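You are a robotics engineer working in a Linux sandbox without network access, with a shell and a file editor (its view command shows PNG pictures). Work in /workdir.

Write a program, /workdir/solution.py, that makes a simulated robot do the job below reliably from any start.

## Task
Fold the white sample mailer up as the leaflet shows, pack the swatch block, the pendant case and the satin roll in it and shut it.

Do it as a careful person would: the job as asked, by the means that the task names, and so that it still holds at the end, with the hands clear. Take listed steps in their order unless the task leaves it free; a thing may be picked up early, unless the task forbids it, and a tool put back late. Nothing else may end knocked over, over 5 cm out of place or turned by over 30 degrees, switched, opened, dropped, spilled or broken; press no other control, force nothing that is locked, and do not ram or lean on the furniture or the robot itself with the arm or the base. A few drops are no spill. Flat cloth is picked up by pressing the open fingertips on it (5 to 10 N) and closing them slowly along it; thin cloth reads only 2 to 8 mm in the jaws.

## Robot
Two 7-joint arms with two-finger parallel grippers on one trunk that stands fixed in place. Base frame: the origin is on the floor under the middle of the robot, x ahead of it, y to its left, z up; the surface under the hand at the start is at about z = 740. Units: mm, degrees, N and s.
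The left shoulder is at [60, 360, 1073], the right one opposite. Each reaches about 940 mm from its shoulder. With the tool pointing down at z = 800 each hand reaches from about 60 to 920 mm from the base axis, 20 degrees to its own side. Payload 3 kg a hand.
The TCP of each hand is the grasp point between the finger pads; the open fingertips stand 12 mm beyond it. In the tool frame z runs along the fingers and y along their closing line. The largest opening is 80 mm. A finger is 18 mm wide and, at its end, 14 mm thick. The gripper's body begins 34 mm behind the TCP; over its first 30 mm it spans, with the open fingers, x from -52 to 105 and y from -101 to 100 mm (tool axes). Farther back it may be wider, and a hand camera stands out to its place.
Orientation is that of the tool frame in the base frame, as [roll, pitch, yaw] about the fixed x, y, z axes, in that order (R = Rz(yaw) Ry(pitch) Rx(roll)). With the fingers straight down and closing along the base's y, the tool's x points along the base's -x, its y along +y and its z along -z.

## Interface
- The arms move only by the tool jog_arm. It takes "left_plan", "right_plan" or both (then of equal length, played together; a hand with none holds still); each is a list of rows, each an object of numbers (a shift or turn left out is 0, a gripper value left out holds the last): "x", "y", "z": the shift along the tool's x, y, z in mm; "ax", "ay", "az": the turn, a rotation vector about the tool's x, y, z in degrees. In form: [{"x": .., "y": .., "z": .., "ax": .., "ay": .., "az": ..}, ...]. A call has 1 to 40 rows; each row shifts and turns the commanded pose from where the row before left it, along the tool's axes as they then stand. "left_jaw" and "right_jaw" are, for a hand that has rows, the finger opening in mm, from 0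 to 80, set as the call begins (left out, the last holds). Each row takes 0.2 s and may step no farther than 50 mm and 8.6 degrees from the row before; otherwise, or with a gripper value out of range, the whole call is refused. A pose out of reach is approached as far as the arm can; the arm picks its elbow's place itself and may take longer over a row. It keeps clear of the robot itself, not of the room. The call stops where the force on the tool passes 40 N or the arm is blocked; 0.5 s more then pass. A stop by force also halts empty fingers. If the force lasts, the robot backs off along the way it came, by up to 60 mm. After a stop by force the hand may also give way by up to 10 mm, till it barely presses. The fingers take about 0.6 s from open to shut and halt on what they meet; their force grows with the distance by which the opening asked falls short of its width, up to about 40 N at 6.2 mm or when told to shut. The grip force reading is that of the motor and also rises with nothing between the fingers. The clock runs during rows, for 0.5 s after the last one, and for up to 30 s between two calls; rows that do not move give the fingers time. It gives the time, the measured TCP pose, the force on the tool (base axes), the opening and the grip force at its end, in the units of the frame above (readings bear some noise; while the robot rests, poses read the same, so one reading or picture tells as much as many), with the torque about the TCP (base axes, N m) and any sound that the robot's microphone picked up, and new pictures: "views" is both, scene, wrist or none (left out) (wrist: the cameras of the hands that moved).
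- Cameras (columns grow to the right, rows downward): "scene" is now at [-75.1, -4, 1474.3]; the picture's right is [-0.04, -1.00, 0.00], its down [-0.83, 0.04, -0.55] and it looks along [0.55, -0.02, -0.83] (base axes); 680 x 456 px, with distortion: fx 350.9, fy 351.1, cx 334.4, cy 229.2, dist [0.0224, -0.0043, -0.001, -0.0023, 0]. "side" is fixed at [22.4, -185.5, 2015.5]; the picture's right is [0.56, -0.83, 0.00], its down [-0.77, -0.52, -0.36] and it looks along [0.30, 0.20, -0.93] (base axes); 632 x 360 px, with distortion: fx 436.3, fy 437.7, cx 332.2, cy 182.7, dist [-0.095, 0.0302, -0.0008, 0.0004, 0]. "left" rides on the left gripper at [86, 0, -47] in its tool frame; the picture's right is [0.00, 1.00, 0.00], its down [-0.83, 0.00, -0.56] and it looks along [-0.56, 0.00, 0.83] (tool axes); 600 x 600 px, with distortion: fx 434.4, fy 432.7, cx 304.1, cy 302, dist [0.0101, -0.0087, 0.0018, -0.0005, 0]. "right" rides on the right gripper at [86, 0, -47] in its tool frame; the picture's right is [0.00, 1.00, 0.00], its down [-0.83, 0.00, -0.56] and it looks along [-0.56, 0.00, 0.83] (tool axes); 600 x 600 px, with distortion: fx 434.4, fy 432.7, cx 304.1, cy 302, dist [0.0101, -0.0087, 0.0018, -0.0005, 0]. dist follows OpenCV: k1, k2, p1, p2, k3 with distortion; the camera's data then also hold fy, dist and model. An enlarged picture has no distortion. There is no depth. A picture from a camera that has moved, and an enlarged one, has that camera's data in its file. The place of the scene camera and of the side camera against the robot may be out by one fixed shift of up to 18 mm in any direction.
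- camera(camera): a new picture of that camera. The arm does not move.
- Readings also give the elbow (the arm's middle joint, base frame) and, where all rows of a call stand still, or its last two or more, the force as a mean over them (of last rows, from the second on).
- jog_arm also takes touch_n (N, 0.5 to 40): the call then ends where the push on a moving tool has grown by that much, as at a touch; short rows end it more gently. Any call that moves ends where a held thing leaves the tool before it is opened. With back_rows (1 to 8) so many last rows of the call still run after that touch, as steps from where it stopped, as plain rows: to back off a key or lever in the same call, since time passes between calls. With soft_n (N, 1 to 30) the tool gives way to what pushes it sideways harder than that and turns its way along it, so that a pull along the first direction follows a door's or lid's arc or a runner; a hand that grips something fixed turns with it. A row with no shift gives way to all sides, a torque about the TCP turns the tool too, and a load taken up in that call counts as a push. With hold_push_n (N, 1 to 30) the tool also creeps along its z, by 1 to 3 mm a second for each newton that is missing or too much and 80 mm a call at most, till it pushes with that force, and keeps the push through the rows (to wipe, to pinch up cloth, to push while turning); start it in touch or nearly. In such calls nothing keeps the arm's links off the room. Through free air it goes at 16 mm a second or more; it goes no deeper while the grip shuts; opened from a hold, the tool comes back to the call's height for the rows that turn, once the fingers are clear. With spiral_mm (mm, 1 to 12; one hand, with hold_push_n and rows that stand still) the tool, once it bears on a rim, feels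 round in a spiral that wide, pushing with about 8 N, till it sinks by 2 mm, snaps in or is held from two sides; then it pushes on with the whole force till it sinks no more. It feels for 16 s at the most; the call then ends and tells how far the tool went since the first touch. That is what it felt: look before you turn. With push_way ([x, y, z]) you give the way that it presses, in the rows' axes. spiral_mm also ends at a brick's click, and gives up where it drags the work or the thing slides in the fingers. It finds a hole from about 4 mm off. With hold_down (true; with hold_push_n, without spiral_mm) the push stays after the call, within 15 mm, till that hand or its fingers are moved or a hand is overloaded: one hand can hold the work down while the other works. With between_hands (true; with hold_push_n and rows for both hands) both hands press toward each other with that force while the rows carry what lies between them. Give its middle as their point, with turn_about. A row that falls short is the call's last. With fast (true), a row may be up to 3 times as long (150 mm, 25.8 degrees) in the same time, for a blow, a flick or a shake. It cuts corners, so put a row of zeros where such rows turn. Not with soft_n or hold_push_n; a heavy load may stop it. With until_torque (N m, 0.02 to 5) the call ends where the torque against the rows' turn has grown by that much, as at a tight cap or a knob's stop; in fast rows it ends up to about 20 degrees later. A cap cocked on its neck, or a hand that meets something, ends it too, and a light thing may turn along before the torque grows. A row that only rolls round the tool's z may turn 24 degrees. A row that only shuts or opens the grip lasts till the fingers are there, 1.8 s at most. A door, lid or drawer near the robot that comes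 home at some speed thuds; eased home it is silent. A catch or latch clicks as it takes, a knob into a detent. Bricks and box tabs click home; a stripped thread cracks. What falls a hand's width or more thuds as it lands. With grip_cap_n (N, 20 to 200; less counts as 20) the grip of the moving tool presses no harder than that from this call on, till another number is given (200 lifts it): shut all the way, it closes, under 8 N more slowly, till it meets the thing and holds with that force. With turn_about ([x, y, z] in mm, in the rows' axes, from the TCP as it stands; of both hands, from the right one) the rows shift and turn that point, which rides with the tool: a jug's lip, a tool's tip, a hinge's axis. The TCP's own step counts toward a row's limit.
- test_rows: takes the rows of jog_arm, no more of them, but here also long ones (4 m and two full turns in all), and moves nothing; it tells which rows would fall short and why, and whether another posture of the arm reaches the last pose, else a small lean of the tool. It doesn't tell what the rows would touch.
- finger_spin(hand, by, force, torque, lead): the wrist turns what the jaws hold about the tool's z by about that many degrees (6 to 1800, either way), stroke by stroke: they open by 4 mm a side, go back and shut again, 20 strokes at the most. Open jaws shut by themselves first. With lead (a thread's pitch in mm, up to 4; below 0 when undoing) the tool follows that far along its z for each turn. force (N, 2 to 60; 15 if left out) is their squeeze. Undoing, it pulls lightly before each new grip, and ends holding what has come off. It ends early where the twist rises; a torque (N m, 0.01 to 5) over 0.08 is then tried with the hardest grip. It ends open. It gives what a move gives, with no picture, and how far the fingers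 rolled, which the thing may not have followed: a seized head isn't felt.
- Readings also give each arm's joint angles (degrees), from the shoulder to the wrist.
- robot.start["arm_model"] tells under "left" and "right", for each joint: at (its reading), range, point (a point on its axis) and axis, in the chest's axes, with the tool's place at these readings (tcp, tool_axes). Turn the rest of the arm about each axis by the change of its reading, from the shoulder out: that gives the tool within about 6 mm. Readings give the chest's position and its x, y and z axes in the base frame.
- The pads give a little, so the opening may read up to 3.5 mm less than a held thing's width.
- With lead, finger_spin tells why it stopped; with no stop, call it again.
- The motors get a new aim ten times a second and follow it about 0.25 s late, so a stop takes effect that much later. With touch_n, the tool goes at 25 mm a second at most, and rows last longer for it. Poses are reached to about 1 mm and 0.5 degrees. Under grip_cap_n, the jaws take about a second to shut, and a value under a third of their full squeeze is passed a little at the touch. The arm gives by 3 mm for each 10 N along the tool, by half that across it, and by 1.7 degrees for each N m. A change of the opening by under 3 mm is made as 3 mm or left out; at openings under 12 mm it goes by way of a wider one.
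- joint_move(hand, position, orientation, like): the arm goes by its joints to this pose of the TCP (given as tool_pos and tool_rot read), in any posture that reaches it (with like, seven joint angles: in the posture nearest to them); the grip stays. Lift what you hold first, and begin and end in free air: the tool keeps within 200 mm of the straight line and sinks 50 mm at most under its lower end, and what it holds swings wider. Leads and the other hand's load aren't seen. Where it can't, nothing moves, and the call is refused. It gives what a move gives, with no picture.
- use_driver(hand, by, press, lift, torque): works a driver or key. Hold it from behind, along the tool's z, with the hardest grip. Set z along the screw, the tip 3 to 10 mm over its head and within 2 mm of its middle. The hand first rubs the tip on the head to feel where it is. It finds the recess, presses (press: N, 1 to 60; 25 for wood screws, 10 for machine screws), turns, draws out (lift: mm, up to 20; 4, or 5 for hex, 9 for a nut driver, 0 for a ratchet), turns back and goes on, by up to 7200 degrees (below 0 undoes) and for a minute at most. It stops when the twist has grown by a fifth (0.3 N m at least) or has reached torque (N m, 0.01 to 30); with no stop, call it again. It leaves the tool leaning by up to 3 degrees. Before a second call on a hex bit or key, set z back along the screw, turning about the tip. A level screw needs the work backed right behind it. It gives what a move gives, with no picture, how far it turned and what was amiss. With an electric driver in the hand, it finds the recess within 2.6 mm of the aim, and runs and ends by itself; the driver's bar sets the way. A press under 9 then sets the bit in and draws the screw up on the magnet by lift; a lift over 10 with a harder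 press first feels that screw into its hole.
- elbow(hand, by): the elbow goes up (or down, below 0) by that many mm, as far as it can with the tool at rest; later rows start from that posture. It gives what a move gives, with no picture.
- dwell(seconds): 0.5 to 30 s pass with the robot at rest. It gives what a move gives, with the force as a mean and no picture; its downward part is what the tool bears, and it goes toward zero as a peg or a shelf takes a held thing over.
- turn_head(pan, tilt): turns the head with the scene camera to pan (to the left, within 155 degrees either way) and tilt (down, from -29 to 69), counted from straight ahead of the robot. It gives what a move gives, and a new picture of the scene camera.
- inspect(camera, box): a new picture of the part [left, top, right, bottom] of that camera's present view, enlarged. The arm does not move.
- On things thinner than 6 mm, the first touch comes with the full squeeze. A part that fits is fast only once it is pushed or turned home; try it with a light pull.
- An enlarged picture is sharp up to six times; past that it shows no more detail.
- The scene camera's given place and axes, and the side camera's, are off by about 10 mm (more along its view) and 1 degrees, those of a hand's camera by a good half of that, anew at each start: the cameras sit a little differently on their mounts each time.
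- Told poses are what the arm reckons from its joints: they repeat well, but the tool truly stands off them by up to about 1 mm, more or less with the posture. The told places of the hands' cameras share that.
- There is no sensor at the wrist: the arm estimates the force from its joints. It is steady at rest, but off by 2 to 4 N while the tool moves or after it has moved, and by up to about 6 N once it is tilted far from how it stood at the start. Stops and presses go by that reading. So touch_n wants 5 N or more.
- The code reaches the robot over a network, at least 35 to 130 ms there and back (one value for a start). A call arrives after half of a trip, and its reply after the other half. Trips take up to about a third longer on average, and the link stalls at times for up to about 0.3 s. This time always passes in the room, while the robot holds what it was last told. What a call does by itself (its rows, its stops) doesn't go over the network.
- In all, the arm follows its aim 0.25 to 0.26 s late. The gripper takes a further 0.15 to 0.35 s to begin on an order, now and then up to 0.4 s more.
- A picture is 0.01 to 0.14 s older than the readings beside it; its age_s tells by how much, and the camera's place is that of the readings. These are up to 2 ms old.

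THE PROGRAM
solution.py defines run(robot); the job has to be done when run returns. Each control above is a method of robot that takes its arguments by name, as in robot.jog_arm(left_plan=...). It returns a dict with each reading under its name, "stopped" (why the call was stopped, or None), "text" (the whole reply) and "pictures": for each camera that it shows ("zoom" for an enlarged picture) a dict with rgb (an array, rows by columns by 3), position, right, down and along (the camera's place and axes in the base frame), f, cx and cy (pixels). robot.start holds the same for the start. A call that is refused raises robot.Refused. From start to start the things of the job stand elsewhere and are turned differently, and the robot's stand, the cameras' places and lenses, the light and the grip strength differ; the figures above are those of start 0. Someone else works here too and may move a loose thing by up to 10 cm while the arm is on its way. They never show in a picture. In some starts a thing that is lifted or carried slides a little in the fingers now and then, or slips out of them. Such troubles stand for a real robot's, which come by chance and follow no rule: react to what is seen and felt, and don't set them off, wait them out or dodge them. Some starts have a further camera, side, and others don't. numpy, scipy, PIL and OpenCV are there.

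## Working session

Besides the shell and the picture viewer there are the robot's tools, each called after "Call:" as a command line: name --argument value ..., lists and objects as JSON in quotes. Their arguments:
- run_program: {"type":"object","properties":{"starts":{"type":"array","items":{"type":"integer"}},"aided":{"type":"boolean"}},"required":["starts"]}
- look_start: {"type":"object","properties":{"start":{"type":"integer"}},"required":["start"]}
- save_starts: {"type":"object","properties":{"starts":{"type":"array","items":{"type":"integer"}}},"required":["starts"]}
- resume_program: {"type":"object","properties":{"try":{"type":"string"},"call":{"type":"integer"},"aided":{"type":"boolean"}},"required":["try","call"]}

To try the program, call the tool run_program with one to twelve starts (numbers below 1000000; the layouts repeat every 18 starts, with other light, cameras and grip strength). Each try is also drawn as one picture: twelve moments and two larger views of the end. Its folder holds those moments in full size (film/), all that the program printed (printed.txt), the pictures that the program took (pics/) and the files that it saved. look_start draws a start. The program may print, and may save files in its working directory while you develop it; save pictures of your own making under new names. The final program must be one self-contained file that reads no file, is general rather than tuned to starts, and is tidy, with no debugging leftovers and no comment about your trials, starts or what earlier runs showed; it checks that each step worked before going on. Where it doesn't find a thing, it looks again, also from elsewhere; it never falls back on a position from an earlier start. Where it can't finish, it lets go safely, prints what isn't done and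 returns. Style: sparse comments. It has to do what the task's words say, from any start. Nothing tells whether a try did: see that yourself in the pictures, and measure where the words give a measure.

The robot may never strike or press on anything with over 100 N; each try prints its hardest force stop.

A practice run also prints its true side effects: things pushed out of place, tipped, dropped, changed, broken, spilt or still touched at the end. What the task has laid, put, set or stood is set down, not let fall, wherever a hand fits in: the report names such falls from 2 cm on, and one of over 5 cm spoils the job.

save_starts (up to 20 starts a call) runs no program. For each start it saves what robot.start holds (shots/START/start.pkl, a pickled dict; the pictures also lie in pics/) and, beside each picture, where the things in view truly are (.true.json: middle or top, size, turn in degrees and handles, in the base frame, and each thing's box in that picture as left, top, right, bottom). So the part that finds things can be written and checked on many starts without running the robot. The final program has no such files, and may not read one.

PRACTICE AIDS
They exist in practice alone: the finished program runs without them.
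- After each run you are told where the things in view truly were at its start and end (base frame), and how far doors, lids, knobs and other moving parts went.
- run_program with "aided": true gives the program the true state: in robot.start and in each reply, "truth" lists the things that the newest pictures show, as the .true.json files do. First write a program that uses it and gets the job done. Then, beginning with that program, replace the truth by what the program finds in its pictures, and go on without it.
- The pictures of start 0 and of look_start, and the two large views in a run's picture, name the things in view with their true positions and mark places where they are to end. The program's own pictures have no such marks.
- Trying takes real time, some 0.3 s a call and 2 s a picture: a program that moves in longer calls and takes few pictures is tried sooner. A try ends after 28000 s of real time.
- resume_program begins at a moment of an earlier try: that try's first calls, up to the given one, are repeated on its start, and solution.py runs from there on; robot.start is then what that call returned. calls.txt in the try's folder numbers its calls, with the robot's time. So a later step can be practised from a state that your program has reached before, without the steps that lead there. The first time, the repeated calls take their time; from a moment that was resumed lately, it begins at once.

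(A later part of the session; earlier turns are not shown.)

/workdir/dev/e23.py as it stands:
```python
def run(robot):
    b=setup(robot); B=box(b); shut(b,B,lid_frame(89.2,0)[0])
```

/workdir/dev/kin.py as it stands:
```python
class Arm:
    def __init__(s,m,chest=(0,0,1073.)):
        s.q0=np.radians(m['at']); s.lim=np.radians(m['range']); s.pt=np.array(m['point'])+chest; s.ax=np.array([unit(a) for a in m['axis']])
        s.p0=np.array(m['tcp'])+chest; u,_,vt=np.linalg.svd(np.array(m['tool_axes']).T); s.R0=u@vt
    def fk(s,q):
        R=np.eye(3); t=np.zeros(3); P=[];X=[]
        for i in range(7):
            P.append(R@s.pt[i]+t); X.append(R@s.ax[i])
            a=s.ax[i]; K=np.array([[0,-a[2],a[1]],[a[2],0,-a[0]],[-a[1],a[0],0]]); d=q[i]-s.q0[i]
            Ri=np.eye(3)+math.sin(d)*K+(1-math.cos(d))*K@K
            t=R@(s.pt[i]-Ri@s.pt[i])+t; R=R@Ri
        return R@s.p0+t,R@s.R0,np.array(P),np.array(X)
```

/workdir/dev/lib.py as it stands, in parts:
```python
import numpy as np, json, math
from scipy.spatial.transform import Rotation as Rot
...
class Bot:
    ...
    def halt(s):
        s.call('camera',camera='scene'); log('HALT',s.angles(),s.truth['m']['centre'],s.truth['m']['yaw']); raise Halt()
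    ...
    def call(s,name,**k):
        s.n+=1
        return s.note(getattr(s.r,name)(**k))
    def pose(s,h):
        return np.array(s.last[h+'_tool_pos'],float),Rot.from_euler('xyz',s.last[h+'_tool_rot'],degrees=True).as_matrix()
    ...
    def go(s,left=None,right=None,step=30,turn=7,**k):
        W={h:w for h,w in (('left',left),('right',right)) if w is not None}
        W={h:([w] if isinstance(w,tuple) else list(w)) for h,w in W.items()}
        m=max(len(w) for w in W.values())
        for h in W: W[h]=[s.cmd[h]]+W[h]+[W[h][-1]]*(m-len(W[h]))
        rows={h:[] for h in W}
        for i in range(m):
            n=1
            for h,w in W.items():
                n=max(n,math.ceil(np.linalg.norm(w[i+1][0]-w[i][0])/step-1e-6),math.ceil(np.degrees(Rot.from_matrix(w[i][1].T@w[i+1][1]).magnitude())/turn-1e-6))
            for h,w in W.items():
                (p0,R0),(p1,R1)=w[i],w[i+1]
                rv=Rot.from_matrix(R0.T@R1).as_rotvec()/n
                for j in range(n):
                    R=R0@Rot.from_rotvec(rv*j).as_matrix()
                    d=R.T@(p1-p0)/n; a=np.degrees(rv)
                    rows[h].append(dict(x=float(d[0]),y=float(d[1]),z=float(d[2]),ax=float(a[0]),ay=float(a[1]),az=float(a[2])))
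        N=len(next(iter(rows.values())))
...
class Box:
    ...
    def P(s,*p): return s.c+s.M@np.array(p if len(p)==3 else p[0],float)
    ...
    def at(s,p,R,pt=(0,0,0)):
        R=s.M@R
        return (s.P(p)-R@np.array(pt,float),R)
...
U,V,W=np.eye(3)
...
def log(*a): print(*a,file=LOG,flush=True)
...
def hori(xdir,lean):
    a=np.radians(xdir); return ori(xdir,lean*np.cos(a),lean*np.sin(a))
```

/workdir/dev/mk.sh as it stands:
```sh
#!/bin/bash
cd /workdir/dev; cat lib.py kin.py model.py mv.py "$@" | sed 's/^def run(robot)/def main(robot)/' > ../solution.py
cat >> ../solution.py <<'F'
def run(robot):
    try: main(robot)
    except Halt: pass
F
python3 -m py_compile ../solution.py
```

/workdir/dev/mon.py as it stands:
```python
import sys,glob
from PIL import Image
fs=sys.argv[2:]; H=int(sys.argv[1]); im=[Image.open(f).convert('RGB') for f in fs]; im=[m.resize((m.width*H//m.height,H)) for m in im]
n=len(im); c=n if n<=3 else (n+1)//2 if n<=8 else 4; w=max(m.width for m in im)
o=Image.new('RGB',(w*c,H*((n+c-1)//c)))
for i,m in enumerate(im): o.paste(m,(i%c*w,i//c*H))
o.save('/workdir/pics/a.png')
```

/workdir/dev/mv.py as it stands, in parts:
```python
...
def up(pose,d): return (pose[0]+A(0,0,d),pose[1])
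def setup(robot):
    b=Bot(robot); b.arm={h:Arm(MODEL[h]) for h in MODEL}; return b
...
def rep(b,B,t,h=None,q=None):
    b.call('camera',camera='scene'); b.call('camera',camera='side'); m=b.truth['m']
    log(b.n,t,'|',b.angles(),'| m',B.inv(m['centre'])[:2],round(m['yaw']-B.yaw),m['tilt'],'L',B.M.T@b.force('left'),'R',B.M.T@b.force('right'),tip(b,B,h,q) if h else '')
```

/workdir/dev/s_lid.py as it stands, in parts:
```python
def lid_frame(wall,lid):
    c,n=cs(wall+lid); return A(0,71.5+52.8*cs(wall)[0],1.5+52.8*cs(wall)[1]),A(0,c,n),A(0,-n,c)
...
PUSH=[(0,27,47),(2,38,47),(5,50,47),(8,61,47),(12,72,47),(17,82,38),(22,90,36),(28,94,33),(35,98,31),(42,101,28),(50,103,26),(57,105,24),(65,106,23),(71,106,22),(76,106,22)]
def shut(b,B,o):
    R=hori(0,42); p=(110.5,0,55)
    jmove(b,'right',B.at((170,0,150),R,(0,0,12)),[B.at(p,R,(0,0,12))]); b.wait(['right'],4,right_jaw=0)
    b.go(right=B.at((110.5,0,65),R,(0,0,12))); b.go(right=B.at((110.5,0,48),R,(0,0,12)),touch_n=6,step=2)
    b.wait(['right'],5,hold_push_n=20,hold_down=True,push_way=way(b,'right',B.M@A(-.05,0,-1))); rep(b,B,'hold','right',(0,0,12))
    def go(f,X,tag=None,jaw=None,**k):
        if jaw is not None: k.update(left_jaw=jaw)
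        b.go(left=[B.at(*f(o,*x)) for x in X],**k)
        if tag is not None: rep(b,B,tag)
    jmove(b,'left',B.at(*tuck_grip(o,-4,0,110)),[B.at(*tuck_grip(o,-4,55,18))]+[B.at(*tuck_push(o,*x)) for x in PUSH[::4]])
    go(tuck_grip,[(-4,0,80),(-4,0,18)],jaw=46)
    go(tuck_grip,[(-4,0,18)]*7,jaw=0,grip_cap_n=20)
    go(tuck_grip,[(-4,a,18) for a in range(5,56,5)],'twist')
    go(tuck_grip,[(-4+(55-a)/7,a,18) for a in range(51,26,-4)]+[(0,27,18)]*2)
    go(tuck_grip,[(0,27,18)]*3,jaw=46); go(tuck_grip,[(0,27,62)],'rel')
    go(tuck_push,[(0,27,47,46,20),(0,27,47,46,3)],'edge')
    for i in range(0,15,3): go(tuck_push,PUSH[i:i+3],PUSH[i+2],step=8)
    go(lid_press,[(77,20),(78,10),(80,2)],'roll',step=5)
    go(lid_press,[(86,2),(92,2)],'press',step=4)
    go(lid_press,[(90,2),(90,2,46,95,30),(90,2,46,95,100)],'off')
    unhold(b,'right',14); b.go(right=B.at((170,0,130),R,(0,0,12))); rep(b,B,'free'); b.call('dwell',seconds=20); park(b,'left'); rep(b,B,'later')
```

```bash
cd /workdir; dev/lg; ls runs/057_start3/pics
```

```text
runs/057_start3 406 467.3 s camera
8 hold | B=90 F=91 Lw=95 lid=-4 Rw=95 | m [0. 0.] 0 0 L [-0.4 -1.   2.4] R [ 4.1 -4.2 19.4] [110.4   0.4  53.1]
  jmove left margin 1 None [18.3, -6.0, 1.2, 127.2, 1.5, 62.7, -72.1]
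14 twist | B=90 F=91 Lw=94 lid=58 Rw=95 tuck=6 | m [-19.   -2.3] 5 36 L [-3.1 -2.4  8.1] R [-0.1 -0.3 -0.2] 
19 rel | B=90 F=91 Lw=94 lid=22 Rw=95 | m [-20.9  -7.4] 1 0 L [-1.4 -0.3  2.8] R [-0.7 -0.8 -0.3] 
22 edge | B=90 F=91 Lw=94 lid=22 Rw=95 | m [-20.9  -7.4] 1 0 L [-1.  -1.   0.9] R [-0.9 -0.5 -1.1] 
25 (5, 50, 47) | B=90 F=91 Lw=94 lid=22 Rw=95 | m [-20.9  -7.4] 1 0 L [0.5 0.5 0.6] R [-1.  -0.4 -0.9] 
28 (17, 82, 38) | B=90 F=91 Lw=94 lid=33 Rw=95 | m [-20.9  -7.4] 1 0 L [-2.7 -0.6  0.5] R [-0.9 -0.5 -1.1] 
31 (35, 98, 31) | B=91 F=91 Lw=94 lid=47 Rw=95 | m [-20.9  -8.4] 1 0 L [-2.5 -0.1  2.6] R [-0.8 -0.5 -0.7] 
34 (57, 105, 24) | B=91 F=91 Lw=94 lid=66 Rw=95 | m [-21.9  -8.4] 1 0 L [-0.7 -1.9  4.1] R [-0.9 -0.5 -0.7] 
  stopped: 35 stopped in row 7 (left hand): the force on the tool passed its limit at 42 N (the readings are from 
HALT B=91 F=91 Lw=94 lid=80 Rw=96 [427.0, 249.0, 744.0] -89.0
422_side.json
422_side.png
423_scene.json
423_scene.png
429_scene.json
429_scene.png
430_side.json
430_side.png
435_scene.json
435_scene.png
436_side.json
436_side.png
440_scene.json
440_scene.png
441_side.json
441_side.png
443_scene.json
443_scene.png
444_side.json
444_side.png
446_scene.json
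446_scene.png
447_side.json
447_side.png
449_scene.json
449_scene.png
450_side.json
450_side.png
452_scene.json
452_scene.png
453_side.json
453_side.png
455_scene.json
455_scene.png
456_side.json
456_side.png
458_scene.json
458_scene.png
```

View /workdir/runs/057_start3/film.png

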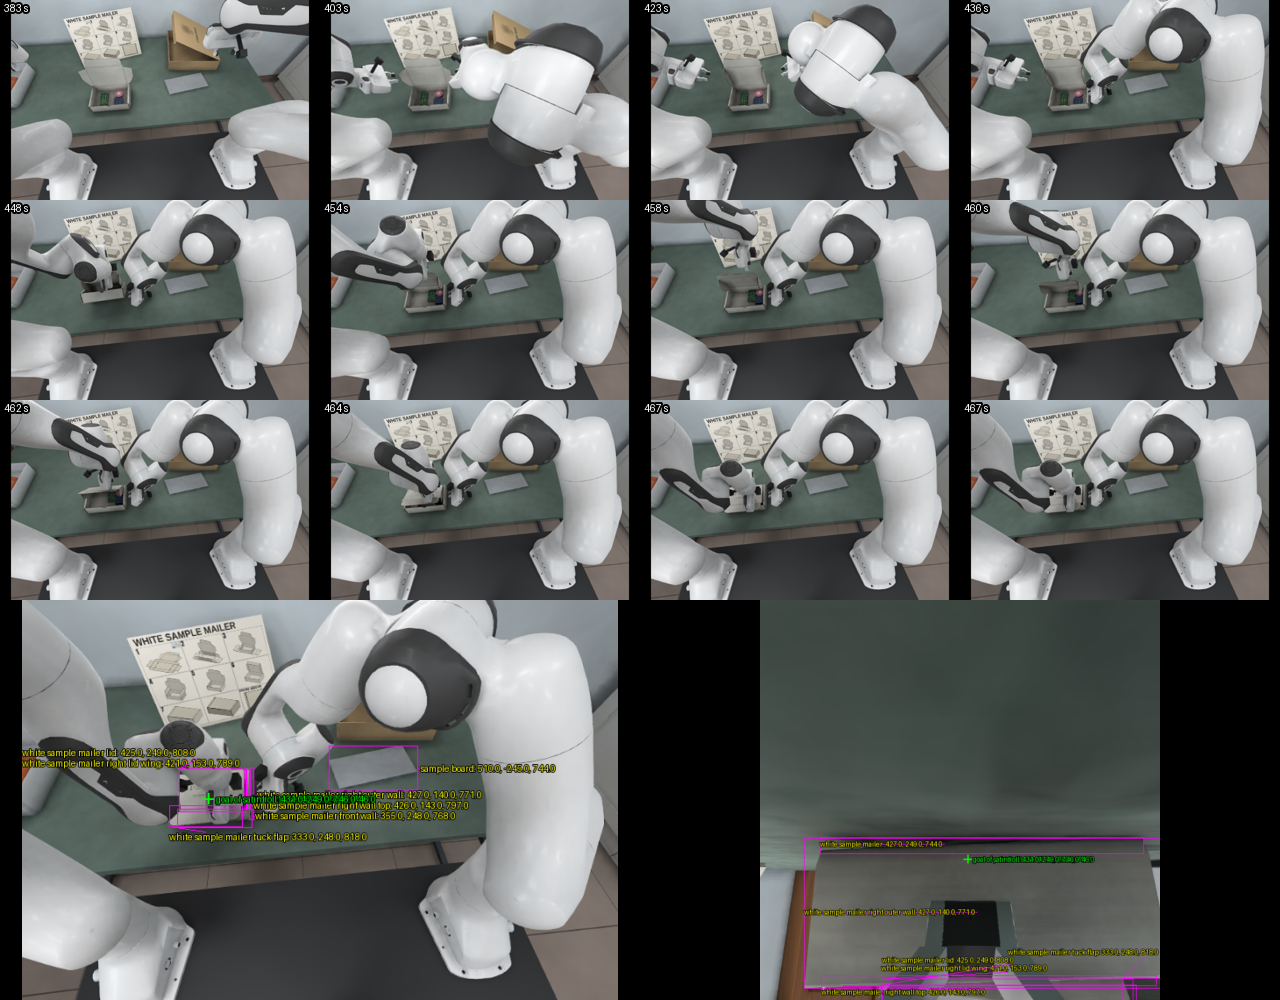

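```bash
cd /workdir; python3 - <<'E'
from PIL import Image
import glob
fs=['423_scene','422_side','429_scene','430_side','435_scene','436_side']
o=Image.new('RGB',(1500,800))
for i,f in enumerate(fs):
    m=Image.open(f'runs/057_start3/pics/{f}.png').convert('RGB')
    m=m.crop((120,40,370,260)) if 'scene' in f else m.crop((170,60,400,260))
    o.paste(m.resize((500,400),Image.LANCZOS),((i//2)*500,(i%2)*400))
o.save('pics/a.png')
E
sed -n 368,386p runs/057_start3/calls.txt
```

```text
368 422.7 s jog_arm
369 422.7 s camera
370 422.8 s camera
371 422.9 s camera
372 427.9 s joint_move
373 430.4 s jog_arm
374 431.8 s jog_arm
375 434.1 s jog_arm
376 435.7 s jog_arm
377 435.8 s camera
378 435.8 s camera
379 440.0 s joint_move
380 441.4 s jog_arm
381 445.1 s jog_arm
382 448.0 s jog_arm
383 448.0 s camera
384 448.1 s camera
385 450.5 s jog_arm
386 452.0 s jog_arm
```

View /workdir/pics/a.png

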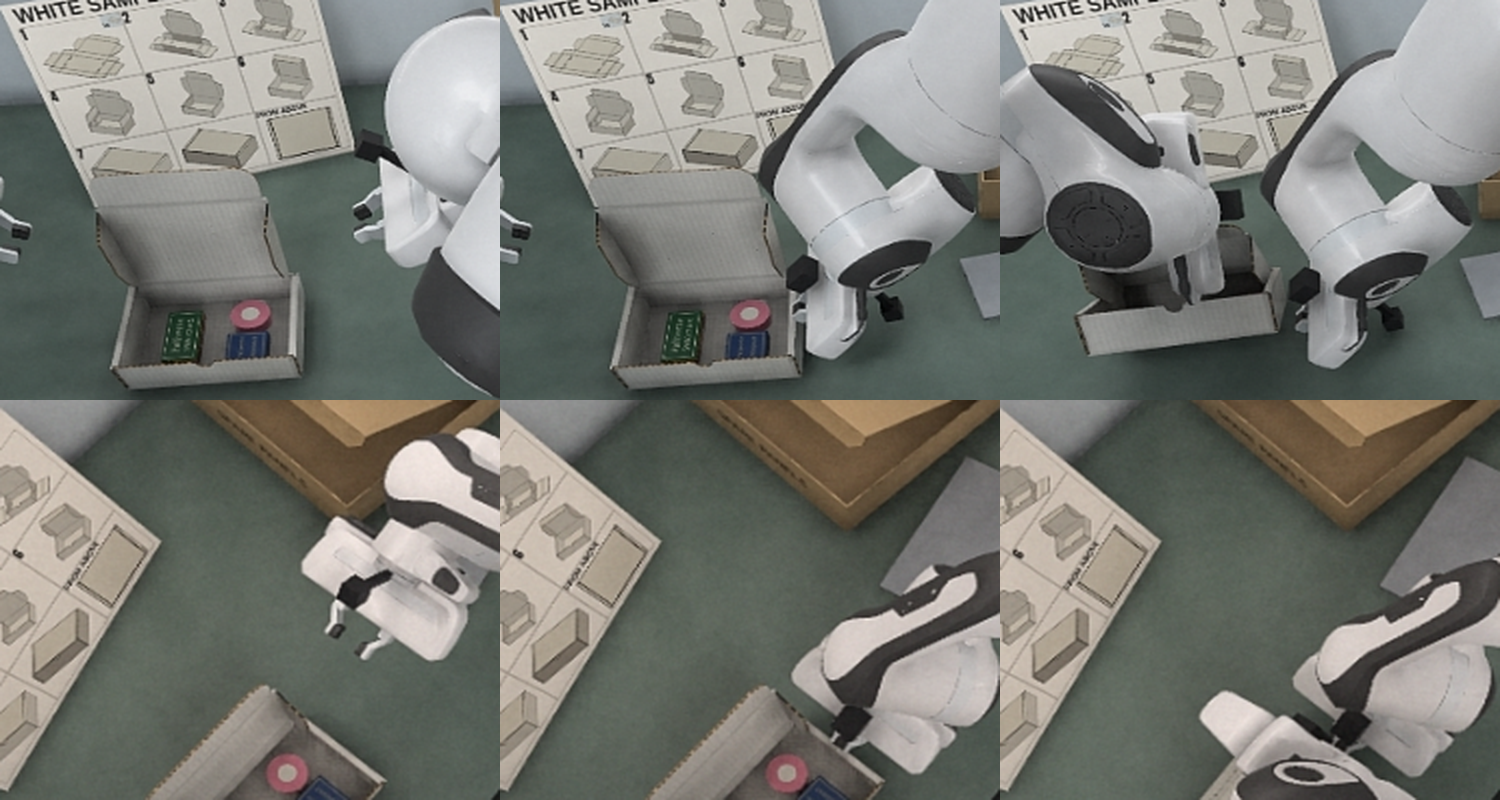

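```bash
cd /workdir/dev; cat > e24.py <<'E'
def run(robot):
    b=setup(robot); B=Box((434,227),-91); o=lid_frame(89.2,0)[0]
    def go(f,X,tag=None,jaw=None,**k):
        if jaw is not None: k.update(left_jaw=jaw)
        b.go(left=[B.at(*f(o,*x)) for x in X],**k)
        if tag is not None: rep(b,B,tag,'left',(0,0,12)); log('gap',b.last['left_finger_gap'],b.last['left_grasp_force'],B.M.T@b.last['left_torque']*10); b.call('camera',camera='left')
    go(tuck_grip,[(-4,0,110)],'above',jaw=46)
    go(tuck_grip,[(-4,0,80),(-4,0,18)],'down',jaw=46)
    go(tuck_grip,[(-4,0,18)]*7,'pinch',jaw=0,grip_cap_n=20)
    for a in (10,20,30):
        go(tuck_grip,[(-4,a-5,18),(-4,a,18)],a)
E
./mk.sh s_front.py s_side.py s_lid.py e24.py
```

```text
(no output)
```

Call:
resume_program --try "057_start3" --call 379 --aided true

```text
start 3: the program ran to its end; ended at 442 s after 6 calls; force stops 1, the hardest at 44 N; side effects: sample mailer flap is still touched; sample mailer right dust is still touched; sample mailer right roll is still touched; picture: runs/058_start3/film.png
truly, at the start (base frame, mm): white sample mailer middle [355.0, 95.0, 741.0], turned -101.0 degrees; swatch block middle [497.0, -161.0, 758.0], turned 12.0 degrees; white sample mailer inside top [359.0, 94.0, 743.0], turned -101.0 degrees; pendant case middle [510.0, -245.0, 758.0], turned 5.0 degrees; satin roll middle [522.0, -329.0, 758.0], turned 9.0 degrees; white sample mailer back wall middle [452.0, 76.0, 741.0], turned to -0.0 degrees (shut 90.0, open 0.0); mailing box lid middle [797.0, -336.0, 900.0], turned to 25.8 degrees (shut 0.0, open 125.0); white sample mailer lid middle [546.0, 58.0, 741.0], turned to 0.0 degrees (shut 90.0, open 0.0); white sample mailer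 left lid wing middle [572.0, 172.0, 741.0], turned to 0.0 degrees (shut 90.0, open 0.0); white sample mailer left back ear middle [477.0, 211.0, 741.0], turned to 0.0 degrees (shut 90.0, open 0.0); white sample mailer right lid wing middle [527.0, -57.0, 741.0], turned to 0.0 degrees (shut 90.0, open 0.0); white sample mailer right back ear middle [424.0, -58.0, 741.0], turned to 0.0 degrees (shut 90.0, open 0.0); white sample mailer tuck flap middle [637.0, 40.0, 741.0], turned to 0.0 degrees (shut 90.0, open 0.0); white sample mailer left outer wall middle [381.0, 228.0, 741.0], turned to 0.0 degrees (shut 90.0, open 0.0); white sample mailer right outer wall middle [329.0, -37.0, 741.0], turned to 0.0 degrees (shut 90.0, open 0.0); white sample mailer left wall top middle [387.0, 257.0, 741.0], turned to 0.0 degrees (shut 90.0, open 0.0)
truly, at the end (base frame, mm): white sample mailer middle [445.0, 241.0, 800.0], turned -95.0 degrees; swatch block middle [441.0, 215.0, 796.0], turned -5.0 degrees; white sample mailer inside top [449.0, 240.0, 802.0], turned -95.0 degrees; pendant case middle [407.0, 177.0, 769.0], turned -5.0 degrees; satin roll middle [469.0, 172.0, 769.0], turned 0.0 degrees; white sample mailer right wall top middle [435.0, 125.0, 787.0], turned to 90.7 degrees (shut 90.0, open 0.0); white sample mailer right outer wall middle [436.0, 136.0, 763.0], turned to 89.5 degrees (shut 90.0, open 0.0); white sample mailer right inner wall middle [436.0, 142.0, 767.0], turned to 88.7 degrees (shut 90.0, open 0.0); white sample mailer right lid wing middle [477.0, 91.0, 852.0], turned to 97.8 degrees (shut 90.0, open 0.0); white sample mailer tuck flap middle [490.0, 119.0, 980.0], turned to 0.1 degrees (shut 90.0, open 0.0); white sample mailer left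 lid wing middle [491.0, 249.0, 956.0], turned to 94.6 degrees (shut 90.0, open 0.0); white sample mailer back wall middle [515.0, 220.0, 823.0], turned to 90.4 degrees (shut 90.0, open 0.0); white sample mailer front wall middle [373.0, 234.0, 822.0], turned to 90.6 degrees (shut 90.0, open 0.0); white sample mailer lid middle [504.0, 169.0, 903.0], turned to 5.0 degrees (shut 90.0, open 0.0); white sample mailer left wall top middle [451.0, 300.0, 903.0], turned to 85.1 degrees (shut 90.0, open 0.0); white sample mailer left back ear middle [491.0, 312.0, 879.0], turned to 89.6 degrees (shut 90.0, open 0.0)
truly, parts that move: white sample mailer back wall turns from 90 (shut) to 0 (open) degrees: -0 at the start, -0 to 90.4 on the way, 90.4 at the end; mailing box lid turns from 0 (shut) to 125 (open) degrees: 25.8 at the start, 25.8 to 25.8 on the way, 25.8 at the end; white sample mailer lid turns from 90 (shut) to 0 (open) degrees: 0 at the start, -3.6 to 5.4 on the way, 5 at the end; white sample mailer left lid wing turns from 90 (shut) to 0 (open) degrees: 0 at the start, 0 to 94.7 on the way, 94.6 at the end; white sample mailer left back ear turns from 90 (shut) to 0 (open) degrees: 0 at the start, 0 to 89.6 on the way, 89.6 at the end; white sample mailer right lid wing turns from 90 (shut) to 0 (open) degrees: 0 at the start, 0 to 104.8 on the way, 97.8 at the end; white sample mailer right back ear turns from 90 (shut) to 0 (open) degrees: 0 at the start, 0 to 90 on the way, 89.6 at the end; white sample mailer tuck flap turns from 90 (shut) to 0 (open) degrees: 0 at the start, -0.2 to 0.1 on the way, 0.1 at the end
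```

```bash
cd /workdir; dev/lg; d=$(ls -d runs/* | tail -1); python3 dev/mon.py 400 $(ls $d/pics/*_left.png | tail -6)
```

```text
runs/058_start3 385 441.7 s camera
3 above | B=90 F=91 Lw=95 lid=5 Rw=105 | m [-14.2  10.8] -4 33 L [-2.2 -1.6  0.2] R [ 3.7 -0.9 19. ] [ 35.4  89.6 303. ]
gap 46.0 0.1 [ 3.9 -0.9  1.5]
  stopped: 5 stopped in row 3 (left hand): the force on the tool passed its limit at 44 N (the readings are from 
HALT B=90 F=91 Lw=95 lid=5 Rw=98 [445.0, 241.0, 800.0] -95.0
```

View /workdir/pics/a.png

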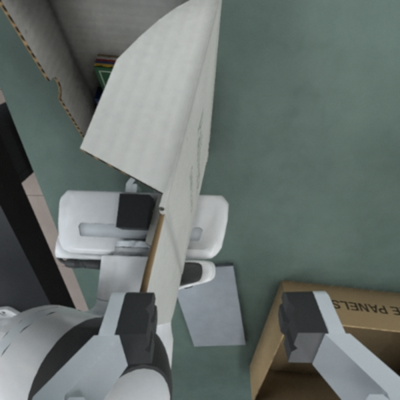

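```bash
cd /workdir/dev; python3 - <<'E'
s=open('s_lid.py').read()
s=s.replace("def shut(b,B,o):\n    R=hori(0,42); p=(110.5,0,55)\n","def shut(b,B,o):\n    R=hori(0,42); p=(110.5,0,55)\n    b.go(left=up(b.cmd['left'],190),step=45)\n")
open('s_lid.py','w').write(s)
E
./mk.sh s_front.py s_side.py s_lid.py e23.py
```

```text
(no output)
```

Call:
resume_program --try "056_start3" --call 370 --aided true

```text
start 3: the program ran to its end; ended at 470 s after 40 calls; force stops 0; side effects: sample mailer lid is still touched; sample mailer right side is still touched; sample mailer right roll is still touched; picture: runs/059_start3/film.png
truly, at the start (base frame, mm): white sample mailer middle [355.0, 95.0, 741.0], turned -101.0 degrees; swatch block middle [497.0, -161.0, 758.0], turned 12.0 degrees; white sample mailer inside top [359.0, 94.0, 743.0], turned -101.0 degrees; pendant case middle [510.0, -245.0, 758.0], turned 5.0 degrees; satin roll middle [522.0, -329.0, 758.0], turned 9.0 degrees; white sample mailer back wall middle [452.0, 76.0, 741.0], turned to -0.0 degrees (shut 90.0, open 0.0); mailing box lid middle [797.0, -336.0, 900.0], turned to 25.8 degrees (shut 0.0, open 125.0); white sample mailer lid middle [546.0, 58.0, 741.0], turned to 0.0 degrees (shut 90.0, open 0.0); white sample mailer left lid wing middle [572.0, 172.0, 741.0], turned to 0.0 degrees (shut 90.0, open 0.0); white sample mailer left back ear middle [477.0, 211.0, 741.0], turned to 0.0 degrees (shut 90.0, open 0.0); white sample mailer right lid wing middle [527.0, -57.0, 741.0], turned to 0.0 degrees (shut 90.0, open 0.0); white sample mailer right back ear middle [424.0, -58.0, 741.0], turned to 0.0 degrees (shut 90.0, open 0.0); white sample mailer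 tuck flap middle [637.0, 40.0, 741.0], turned to 0.0 degrees (shut 90.0, open 0.0); white sample mailer left outer wall middle [381.0, 228.0, 741.0], turned to 0.0 degrees (shut 90.0, open 0.0); white sample mailer right outer wall middle [329.0, -37.0, 741.0], turned to 0.0 degrees (shut 90.0, open 0.0); white sample mailer left wall top middle [387.0, 257.0, 741.0], turned to 0.0 degrees (shut 90.0, open 0.0)
truly, at the end (base frame, mm): white sample mailer middle [436.0, 228.0, 741.0], turned -91.0 degrees; swatch block middle [437.0, 273.0, 752.0], turned -1.0 degrees; pendant case middle [407.0, 189.0, 752.0], turned -2.0 degrees; white sample mailer right wall top middle [433.0, 124.0, 794.0], turned to 90.8 degrees (shut 90.0, open 0.0); white sample mailer right lid wing middle [430.0, 133.0, 791.0], turned to 94.9 degrees (shut 90.0, open 0.0); white sample mailer right outer wall middle [433.0, 120.0, 768.0], turned to 90.5 degrees (shut 90.0, open 0.0); white sample mailer right inner wall middle [434.0, 127.0, 768.0], turned to 88.4 degrees (shut 90.0, open 0.0); white sample mailer tuck flap middle [369.0, 230.0, 801.0], turned to 97.1 degrees (shut 90.0, open 0.0); white sample mailer right front ear middle [394.0, 124.0, 767.0], turned to 90.0 degrees (shut 90.0, open 0.0); white sample mailer lid middle [440.0, 228.0, 809.0], turned to 78.5 degrees (shut 90.0, open 0.0); white sample mailer front wall middle [364.0, 230.0, 768.0], turned to 90.0 degrees (shut 90.0, open 0.0); white sample mailer back wall middle [508.0, 226.0, 768.0], turned to 89.4 degrees (shut 90.0, open 0.0); white sample mailer left lid wing middle [435.0, 324.0, 791.0], turned to 94.6 degrees (shut 90.0, open 0.0); white sample mailer left wall top middle [438.0, 333.0, 795.0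], turned to 85.1 degrees (shut 90.0, open 0.0); white sample mailer left inner wall middle [438.0, 330.0, 769.0], turned to 94.1 degrees (shut 90.0, open 0.0); white sample mailer left outer wall middle [439.0, 337.0, 768.0], turned to 89.5 degrees (shut 90.0, open 0.0)
truly, parts that move: white sample mailer back wall turns from 90 (shut) to 0 (open) degrees: -0 at the start, -0 to 91.3 on the way, 89.4 at the end; mailing box lid turns from 0 (shut) to 125 (open) degrees: 25.8 at the start, 25.8 to 25.8 on the way, 25.8 at the end; white sample mailer lid turns from 90 (shut) to 0 (open) degrees: 0 at the start, -4 to 78.5 on the way, 78.5 at the end; white sample mailer left lid wing turns from 90 (shut) to 0 (open) degrees: 0 at the start, 0 to 94.7 on the way, 94.6 at the end; white sample mailer left back ear turns from 90 (shut) to 0 (open) degrees: 0 at the start, 0 to 0 on the way, 0 at the end; white sample mailer right lid wing turns from 90 (shut) to 0 (open) degrees: 0 at the start, 0 to 95 on the way, 94.9 at the end; white sample mailer right back ear turns from 90 (shut) to 0 (open) degrees: 0 at the start, 0 to 90.1 on the way, 90.1 at the end; white sample mailer tuck flap turns from 90 (shut) to 0 (open) degrees: 0 at the start, -2.1 to 105.1 on the way, 97.1 at the end
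```

```bash
cd /workdir; dev/lg
```

```text
runs/059_start3 410 469.8 s camera
9 hold | B=90 F=91 lid=-4 Rw=95 tuck=-2 | m [0. 0.] 0 0 L [-1.   0.3  0.2] R [ 4.3 -5.6 22.4] [110.    0.5  53.8]
  jmove left margin 1 None [14.5, -6.0, 5.1, 127.3, 1.9, 62.4, -72.5]
15 twist | B=89 F=91 Lw=95 lid=-3 Rw=95 tuck=53 | m [-0.  1.] 0 0 L [-2.3 -2.8  6.1] R [ 1.8 -1.9 19.3] 
20 rel | B=90 F=91 Lw=95 Rw=95 tuck=24 | m [-0.  1.] 0 0 L [ 0.2 -1.4  1.2] R [ 2.9 -2.5 20.4] 
23 edge | B=90 F=91 Lw=95 Rw=95 tuck=25 | m [-0.  1.] 0 0 L [-0.5 -0.1  0.8] R [ 2.6 -2.6 19.6] 
26 (5, 50, 47) | B=90 F=91 Lw=95 lid=5 Rw=95 tuck=49 | m [-0.  1.] 0 0 L [-0.3 -1.5  5.5] R [ 2.7 -1.7 18.6] 
29 (17, 82, 38) | B=90 F=91 Lw=95 lid=17 Rw=95 tuck=82 | m [-0.  1.] 0 0 L [-2.  -1.4  5. ] R [ 2.5 -2.1 19.7] 
32 (35, 98, 31) | B=91 F=90 Lw=95 lid=32 Rw=95 tuck=99 | m [-1.  1.] 0 0 L [-1.  -2.3  5.1] R [ 2.9 -1.2 19. ] 
35 (57, 105, 24) | B=91 F=90 Lw=95 lid=55 Rw=95 tuck=105 | m [-1.  1.] 0 0 L [-1.3 -5.9  8.2] R [ 2.8 -1.9 19.1] 
38 (76, 106, 22) | B=90 F=90 Lw=95 lid=75 Rw=95 tuck=104 | m [-1.  1.] 0 0 L [ 0.4 -6.8  4.2] R [ 2.7 -2.  18.9] 
  stopped: 39 stopped in row 4 (left hand): the held thing left the tool; the commanded pose is now the measured o
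HALT B=89 F=90 Lw=95 lid=78 Rw=95 tuck=97 [436.0, 228.0, 741.0] -91.0
```

```bash
cd /workdir/dev; python3 - <<'E'
s=open('lib.py').read()
a=s.index("        rows={h:[] for h in W}"); z=s.index("        for h,w in W.items():\n            e=")
new='''        poses={h:[] for h in W}
        for i in range(m):
            n=1
            for h,w in W.items():
                n=max(n,math.ceil(np.linalg.norm(w[i+1][0]-w[i][0])/step-1e-6),math.ceil(np.degrees(Rot.from_matrix(w[i][1].T@w[i+1][1]).magnitude())/turn-1e-6))
            for h,w in W.items():
                (p0,R0),(p1,R1)=w[i],w[i+1]
                rv=Rot.from_matrix(R0.T@R1).as_rotvec()
                poses[h]+=[(p0+(p1-p0)*j/n,R0@Rot.from_rotvec(rv*j/n).as_matrix()) for j in range(1,n+1)]
        N=len(next(iter(poses.values()))); i=0; cur=dict(s.cmd)
        def rows(P):
            return [dict(zip(('x','y','z','ax','ay','az'),map(float,np.r_[R0.T@(p1-p0),Rot.from_matrix(R0.T@R1).as_rotvec(degrees=True)]))) for (p0,R0),(p1,R1) in zip(P,P[1:])]
        while i<N:
            r=s.call('jog_arm',**{h+'_plan':rows([cur[h]]+poses[h][i:i+40]) for h in W},**k)
            if r['stopped'] and 'held thing left' in r['stopped']:
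                log('  left tool',s.n,r['stopped'][:40]); i+=int(re.search(r'row (\\d+)',r['stopped'])[1])-1; cur={h:s.pose(h) for h in W}
                r=dict(r,stopped=None); continue
            if r['stopped']:
                if 'as much as was asked' not in r['stopped']: log('  stopped:',s.n,r['stopped'][:100]); s.halt()
                break
            i=min(N,i+40); cur={h:poses[h][i-1] for h in W}
'''
s=s[:a]+new+s[z:]
s=s.replace("import numpy as np, json, math","import numpy as np, json, math, re")
open('lib.py','w').write(s)
s=open('s_lid.py').read()
open('e25.py','w').write('''def run(robot):
    b=setup(robot); B=Box((434,227),-91); o=lid_frame(89.2,0)[0]
    def go(f,X,tag=None,jaw=None,**k):
        if jaw is not None: k.update(left_jaw=jaw)
        b.go(left=[B.at(*f(o,*x)) for x in X],**k)
        if tag is not None: rep(b,B,tag)
'''+s[s.index("    go(lid_press,[(77,20)"):])
E
./mk.sh s_front.py s_side.py s_lid.py e25.py; sed -n 404,411p ../runs/059_start3/calls.txt
```

```text
404 466.2 s camera
405 466.3 s camera
406 468.3 s jog_arm
407 468.4 s camera
408 468.4 s camera
409 469.8 s jog_arm
410 469.8 s camera
```

Call:
resume_program --try "059_start3" --call 408 --aided true

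```text
start 3: the program crashed; ended at 476 s after 11 calls; force stops 0; side effects: none; picture: runs/060_start3/film.png
truly, at the start (base frame, mm): white sample mailer middle [355.0, 95.0, 741.0], turned -101.0 degrees; swatch block middle [497.0, -161.0, 758.0], turned 12.0 degrees; white sample mailer inside top [359.0, 94.0, 743.0], turned -101.0 degrees; pendant case middle [510.0, -245.0, 758.0], turned 5.0 degrees; satin roll middle [522.0, -329.0, 758.0], turned 9.0 degrees; white sample mailer back wall middle [452.0, 76.0, 741.0], turned to -0.0 degrees (shut 90.0, open 0.0); mailing box lid middle [797.0, -336.0, 900.0], turned to 25.8 degrees (shut 0.0, open 125.0); white sample mailer lid middle [546.0, 58.0, 741.0], turned to 0.0 degrees (shut 90.0, open 0.0); white sample mailer left lid wing middle [572.0, 172.0, 741.0], turned to 0.0 degrees (shut 90.0, open 0.0); white sample mailer left back ear middle [477.0, 211.0, 741.0], turned to 0.0 degrees (shut 90.0, open 0.0); white sample mailer right lid wing middle [527.0, -57.0, 741.0], turned to 0.0 degrees (shut 90.0, open 0.0); white sample mailer right back ear middle [424.0, -58.0, 741.0], turned to 0.0 degrees (shut 90.0, open 0.0); white sample mailer tuck flap middle [637.0, 40.0, 741.0], turned to 0.0 degrees (shut 90.0, open 0.0); white sample mailer left outer wall middle [381.0, 228.0, 741.0], turned to 0.0 degrees (shut 90.0, open 0.0); white sample mailer right outer wall middle [329.0, -37.0, 741.0], turned to 0.0 degrees (shut 90.0, open 0.0); white sample mailer left wall top middle [387.0, 257.0, 741.0], turned to 0.0 degrees (shut 90.0, open 0.0)
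truly, at the end (base frame, mm): white sample mailer middle [436.0, 229.0, 741.0], turned -92.0 degrees; swatch block middle [438.0, 273.0, 752.0], turned -1.0 degrees; pendant case middle [407.0, 190.0, 752.0], turned -2.0 degrees; white sample mailer right wall top middle [434.0, 123.0, 794.0], turned to 90.6 degrees (shut 90.0, open 0.0); white sample mailer right lid wing middle [432.0, 133.0, 775.0], turned to 94.9 degrees (shut 90.0, open 0.0); white sample mailer right outer wall middle [433.0, 120.0, 768.0], turned to 89.5 degrees (shut 90.0, open 0.0); white sample mailer right inner wall middle [434.0, 127.0, 768.0], turned to 88.6 degrees (shut 90.0, open 0.0); white sample mailer right front ear middle [394.0, 125.0, 767.0], turned to 89.6 degrees (shut 90.0, open 0.0); white sample mailer lid middle [438.0, 229.0, 795.0], turned to 89.7 degrees (shut 90.0, open 0.0); white sample mailer tuck flap middle [368.0, 230.0, 772.0], turned to 89.8 degrees (shut 90.0, open 0.0); white sample mailer front wall middle [365.0, 231.0, 768.0], turned to 90.0 degrees (shut 90.0, open 0.0); white sample mailer back wall middle [508.0, 227.0, 768.0], turned to 90.1 degrees (shut 90.0, open 0.0); white sample mailer left wall top middle [439.0, 334.0, 795.0], turned to 85.1 degrees (shut 90.0, open 0.0); white sample mailer left lid wing middle [437.0, 324.0, 775.0], turned to 94.6 degrees (shut 90.0, open 0.0); white sample mailer left inner wall middle [439.0, 330.0, 769.0], turned to 94.1 degrees (shut 90.0, open 0.0); white sample mailer left outer wall middle [439.0, 337.0, 768.0], turned to 89.5 degrees (shut 90.0, open 0.0)
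truly, parts that move: white sample mailer back wall turns from 90 (shut) to 0 (open) degrees: -0 at the start, -0 to 91.3 on the way, 90.1 at the end; mailing box lid turns from 0 (shut) to 125 (open) degrees: 25.8 at the start, 25.8 to 25.8 on the way, 25.8 at the end; white sample mailer lid turns from 90 (shut) to 0 (open) degrees: 0 at the start, -4 to 89.7 on the way, 89.7 at the end; white sample mailer left lid wing turns from 90 (shut) to 0 (open) degrees: 0 at the start, 0 to 94.7 on the way, 94.6 at the end; white sample mailer left back ear turns from 90 (shut) to 0 (open) degrees: 0 at the start, 0 to 0 on the way, 0 at the end; white sample mailer right lid wing turns from 90 (shut) to 0 (open) degrees: 0 at the start, 0 to 95 on the way, 94.9 at the end; white sample mailer right back ear turns from 90 (shut) to 0 (open) degrees: 0 at the start, 0 to 90.1 on the way, 89.6 at the end; white sample mailer tuck flap turns from 90 (shut) to 0 (open) degrees: 0 at the start, -2.1 to 105.1 on the way, 89.8 at the end
Traceback (most recent call last):
  File "solution.py", line 383, in run
    try: main(robot)
         ~~~~^^^^^^^
  File "solution.py", line 381, in main
    unhold(b,'right',14); b.go(right=B.at((170,0,130),R,(0,0,12))); rep(b,B,'free'); b.call('dwell',seconds=20); park(b,'left'); rep(b,B,'later')
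                                                      ^
NameError: name 'R' is not defined
```

```bash
cd /workdir; dev/lg
```

```text
runs/060_start3 419 475.7 s jog_arm
  left tool 1 stopped in row 4 (left hand): the held t
4 roll | B=90 F=90 Lw=95 lid=80 Rw=95 tuck=96 | m [-1.  2.] -1 0 L [-0.3  1.2  3.3] R [ 4.  -1.4 19.9] 
7 press | B=90 F=90 Lw=95 lid=90 Rw=95 tuck=90 | m [-1.  2.] -1 0 L [-0.3 -2.5 17.1] R [ 3.6 -0.8 18.9] 
10 off | B=90 F=90 Lw=95 lid=90 Rw=95 tuck=90 | m [-2.  2.] -1 0 L [ 0.4 -1.6 -0.7] R [ 4.2 -1.  19.2] 
```

```bash
cd /workdir; ls runs/060_start3/film; python3 - <<'E'
from PIL import Image
m=Image.open('runs/060_start3/film.png'); m.crop((0,400,1280,1000)).save('pics/a.png')
E
ls start0/pics shots/0 shots/0/pics; ls pics
```

```text
00_423s.png
01_423s.png
02_448s.png
03_448s.png
04_471s.png
05_471s.png
06_473s.png
07_473s.png
08_475s.png
09_475s.png
10_476s.png
11_476s.png
shots/0:
pics
start.pkl

shots/0/pics:
000_left.json
000_left.png
000_left.true.json
000_right.json
000_right.png
000_right.true.json
000_scene.json
000_scene.png
000_scene.true.json
000_side.json
000_side.png
000_side.true.json

start0/pics:
000_left.json
000_left.png
000_right.json
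000_right.png
000_scene.json
000_scene.png
000_side.json
000_side.png
a.png
all.png
lay.png
```

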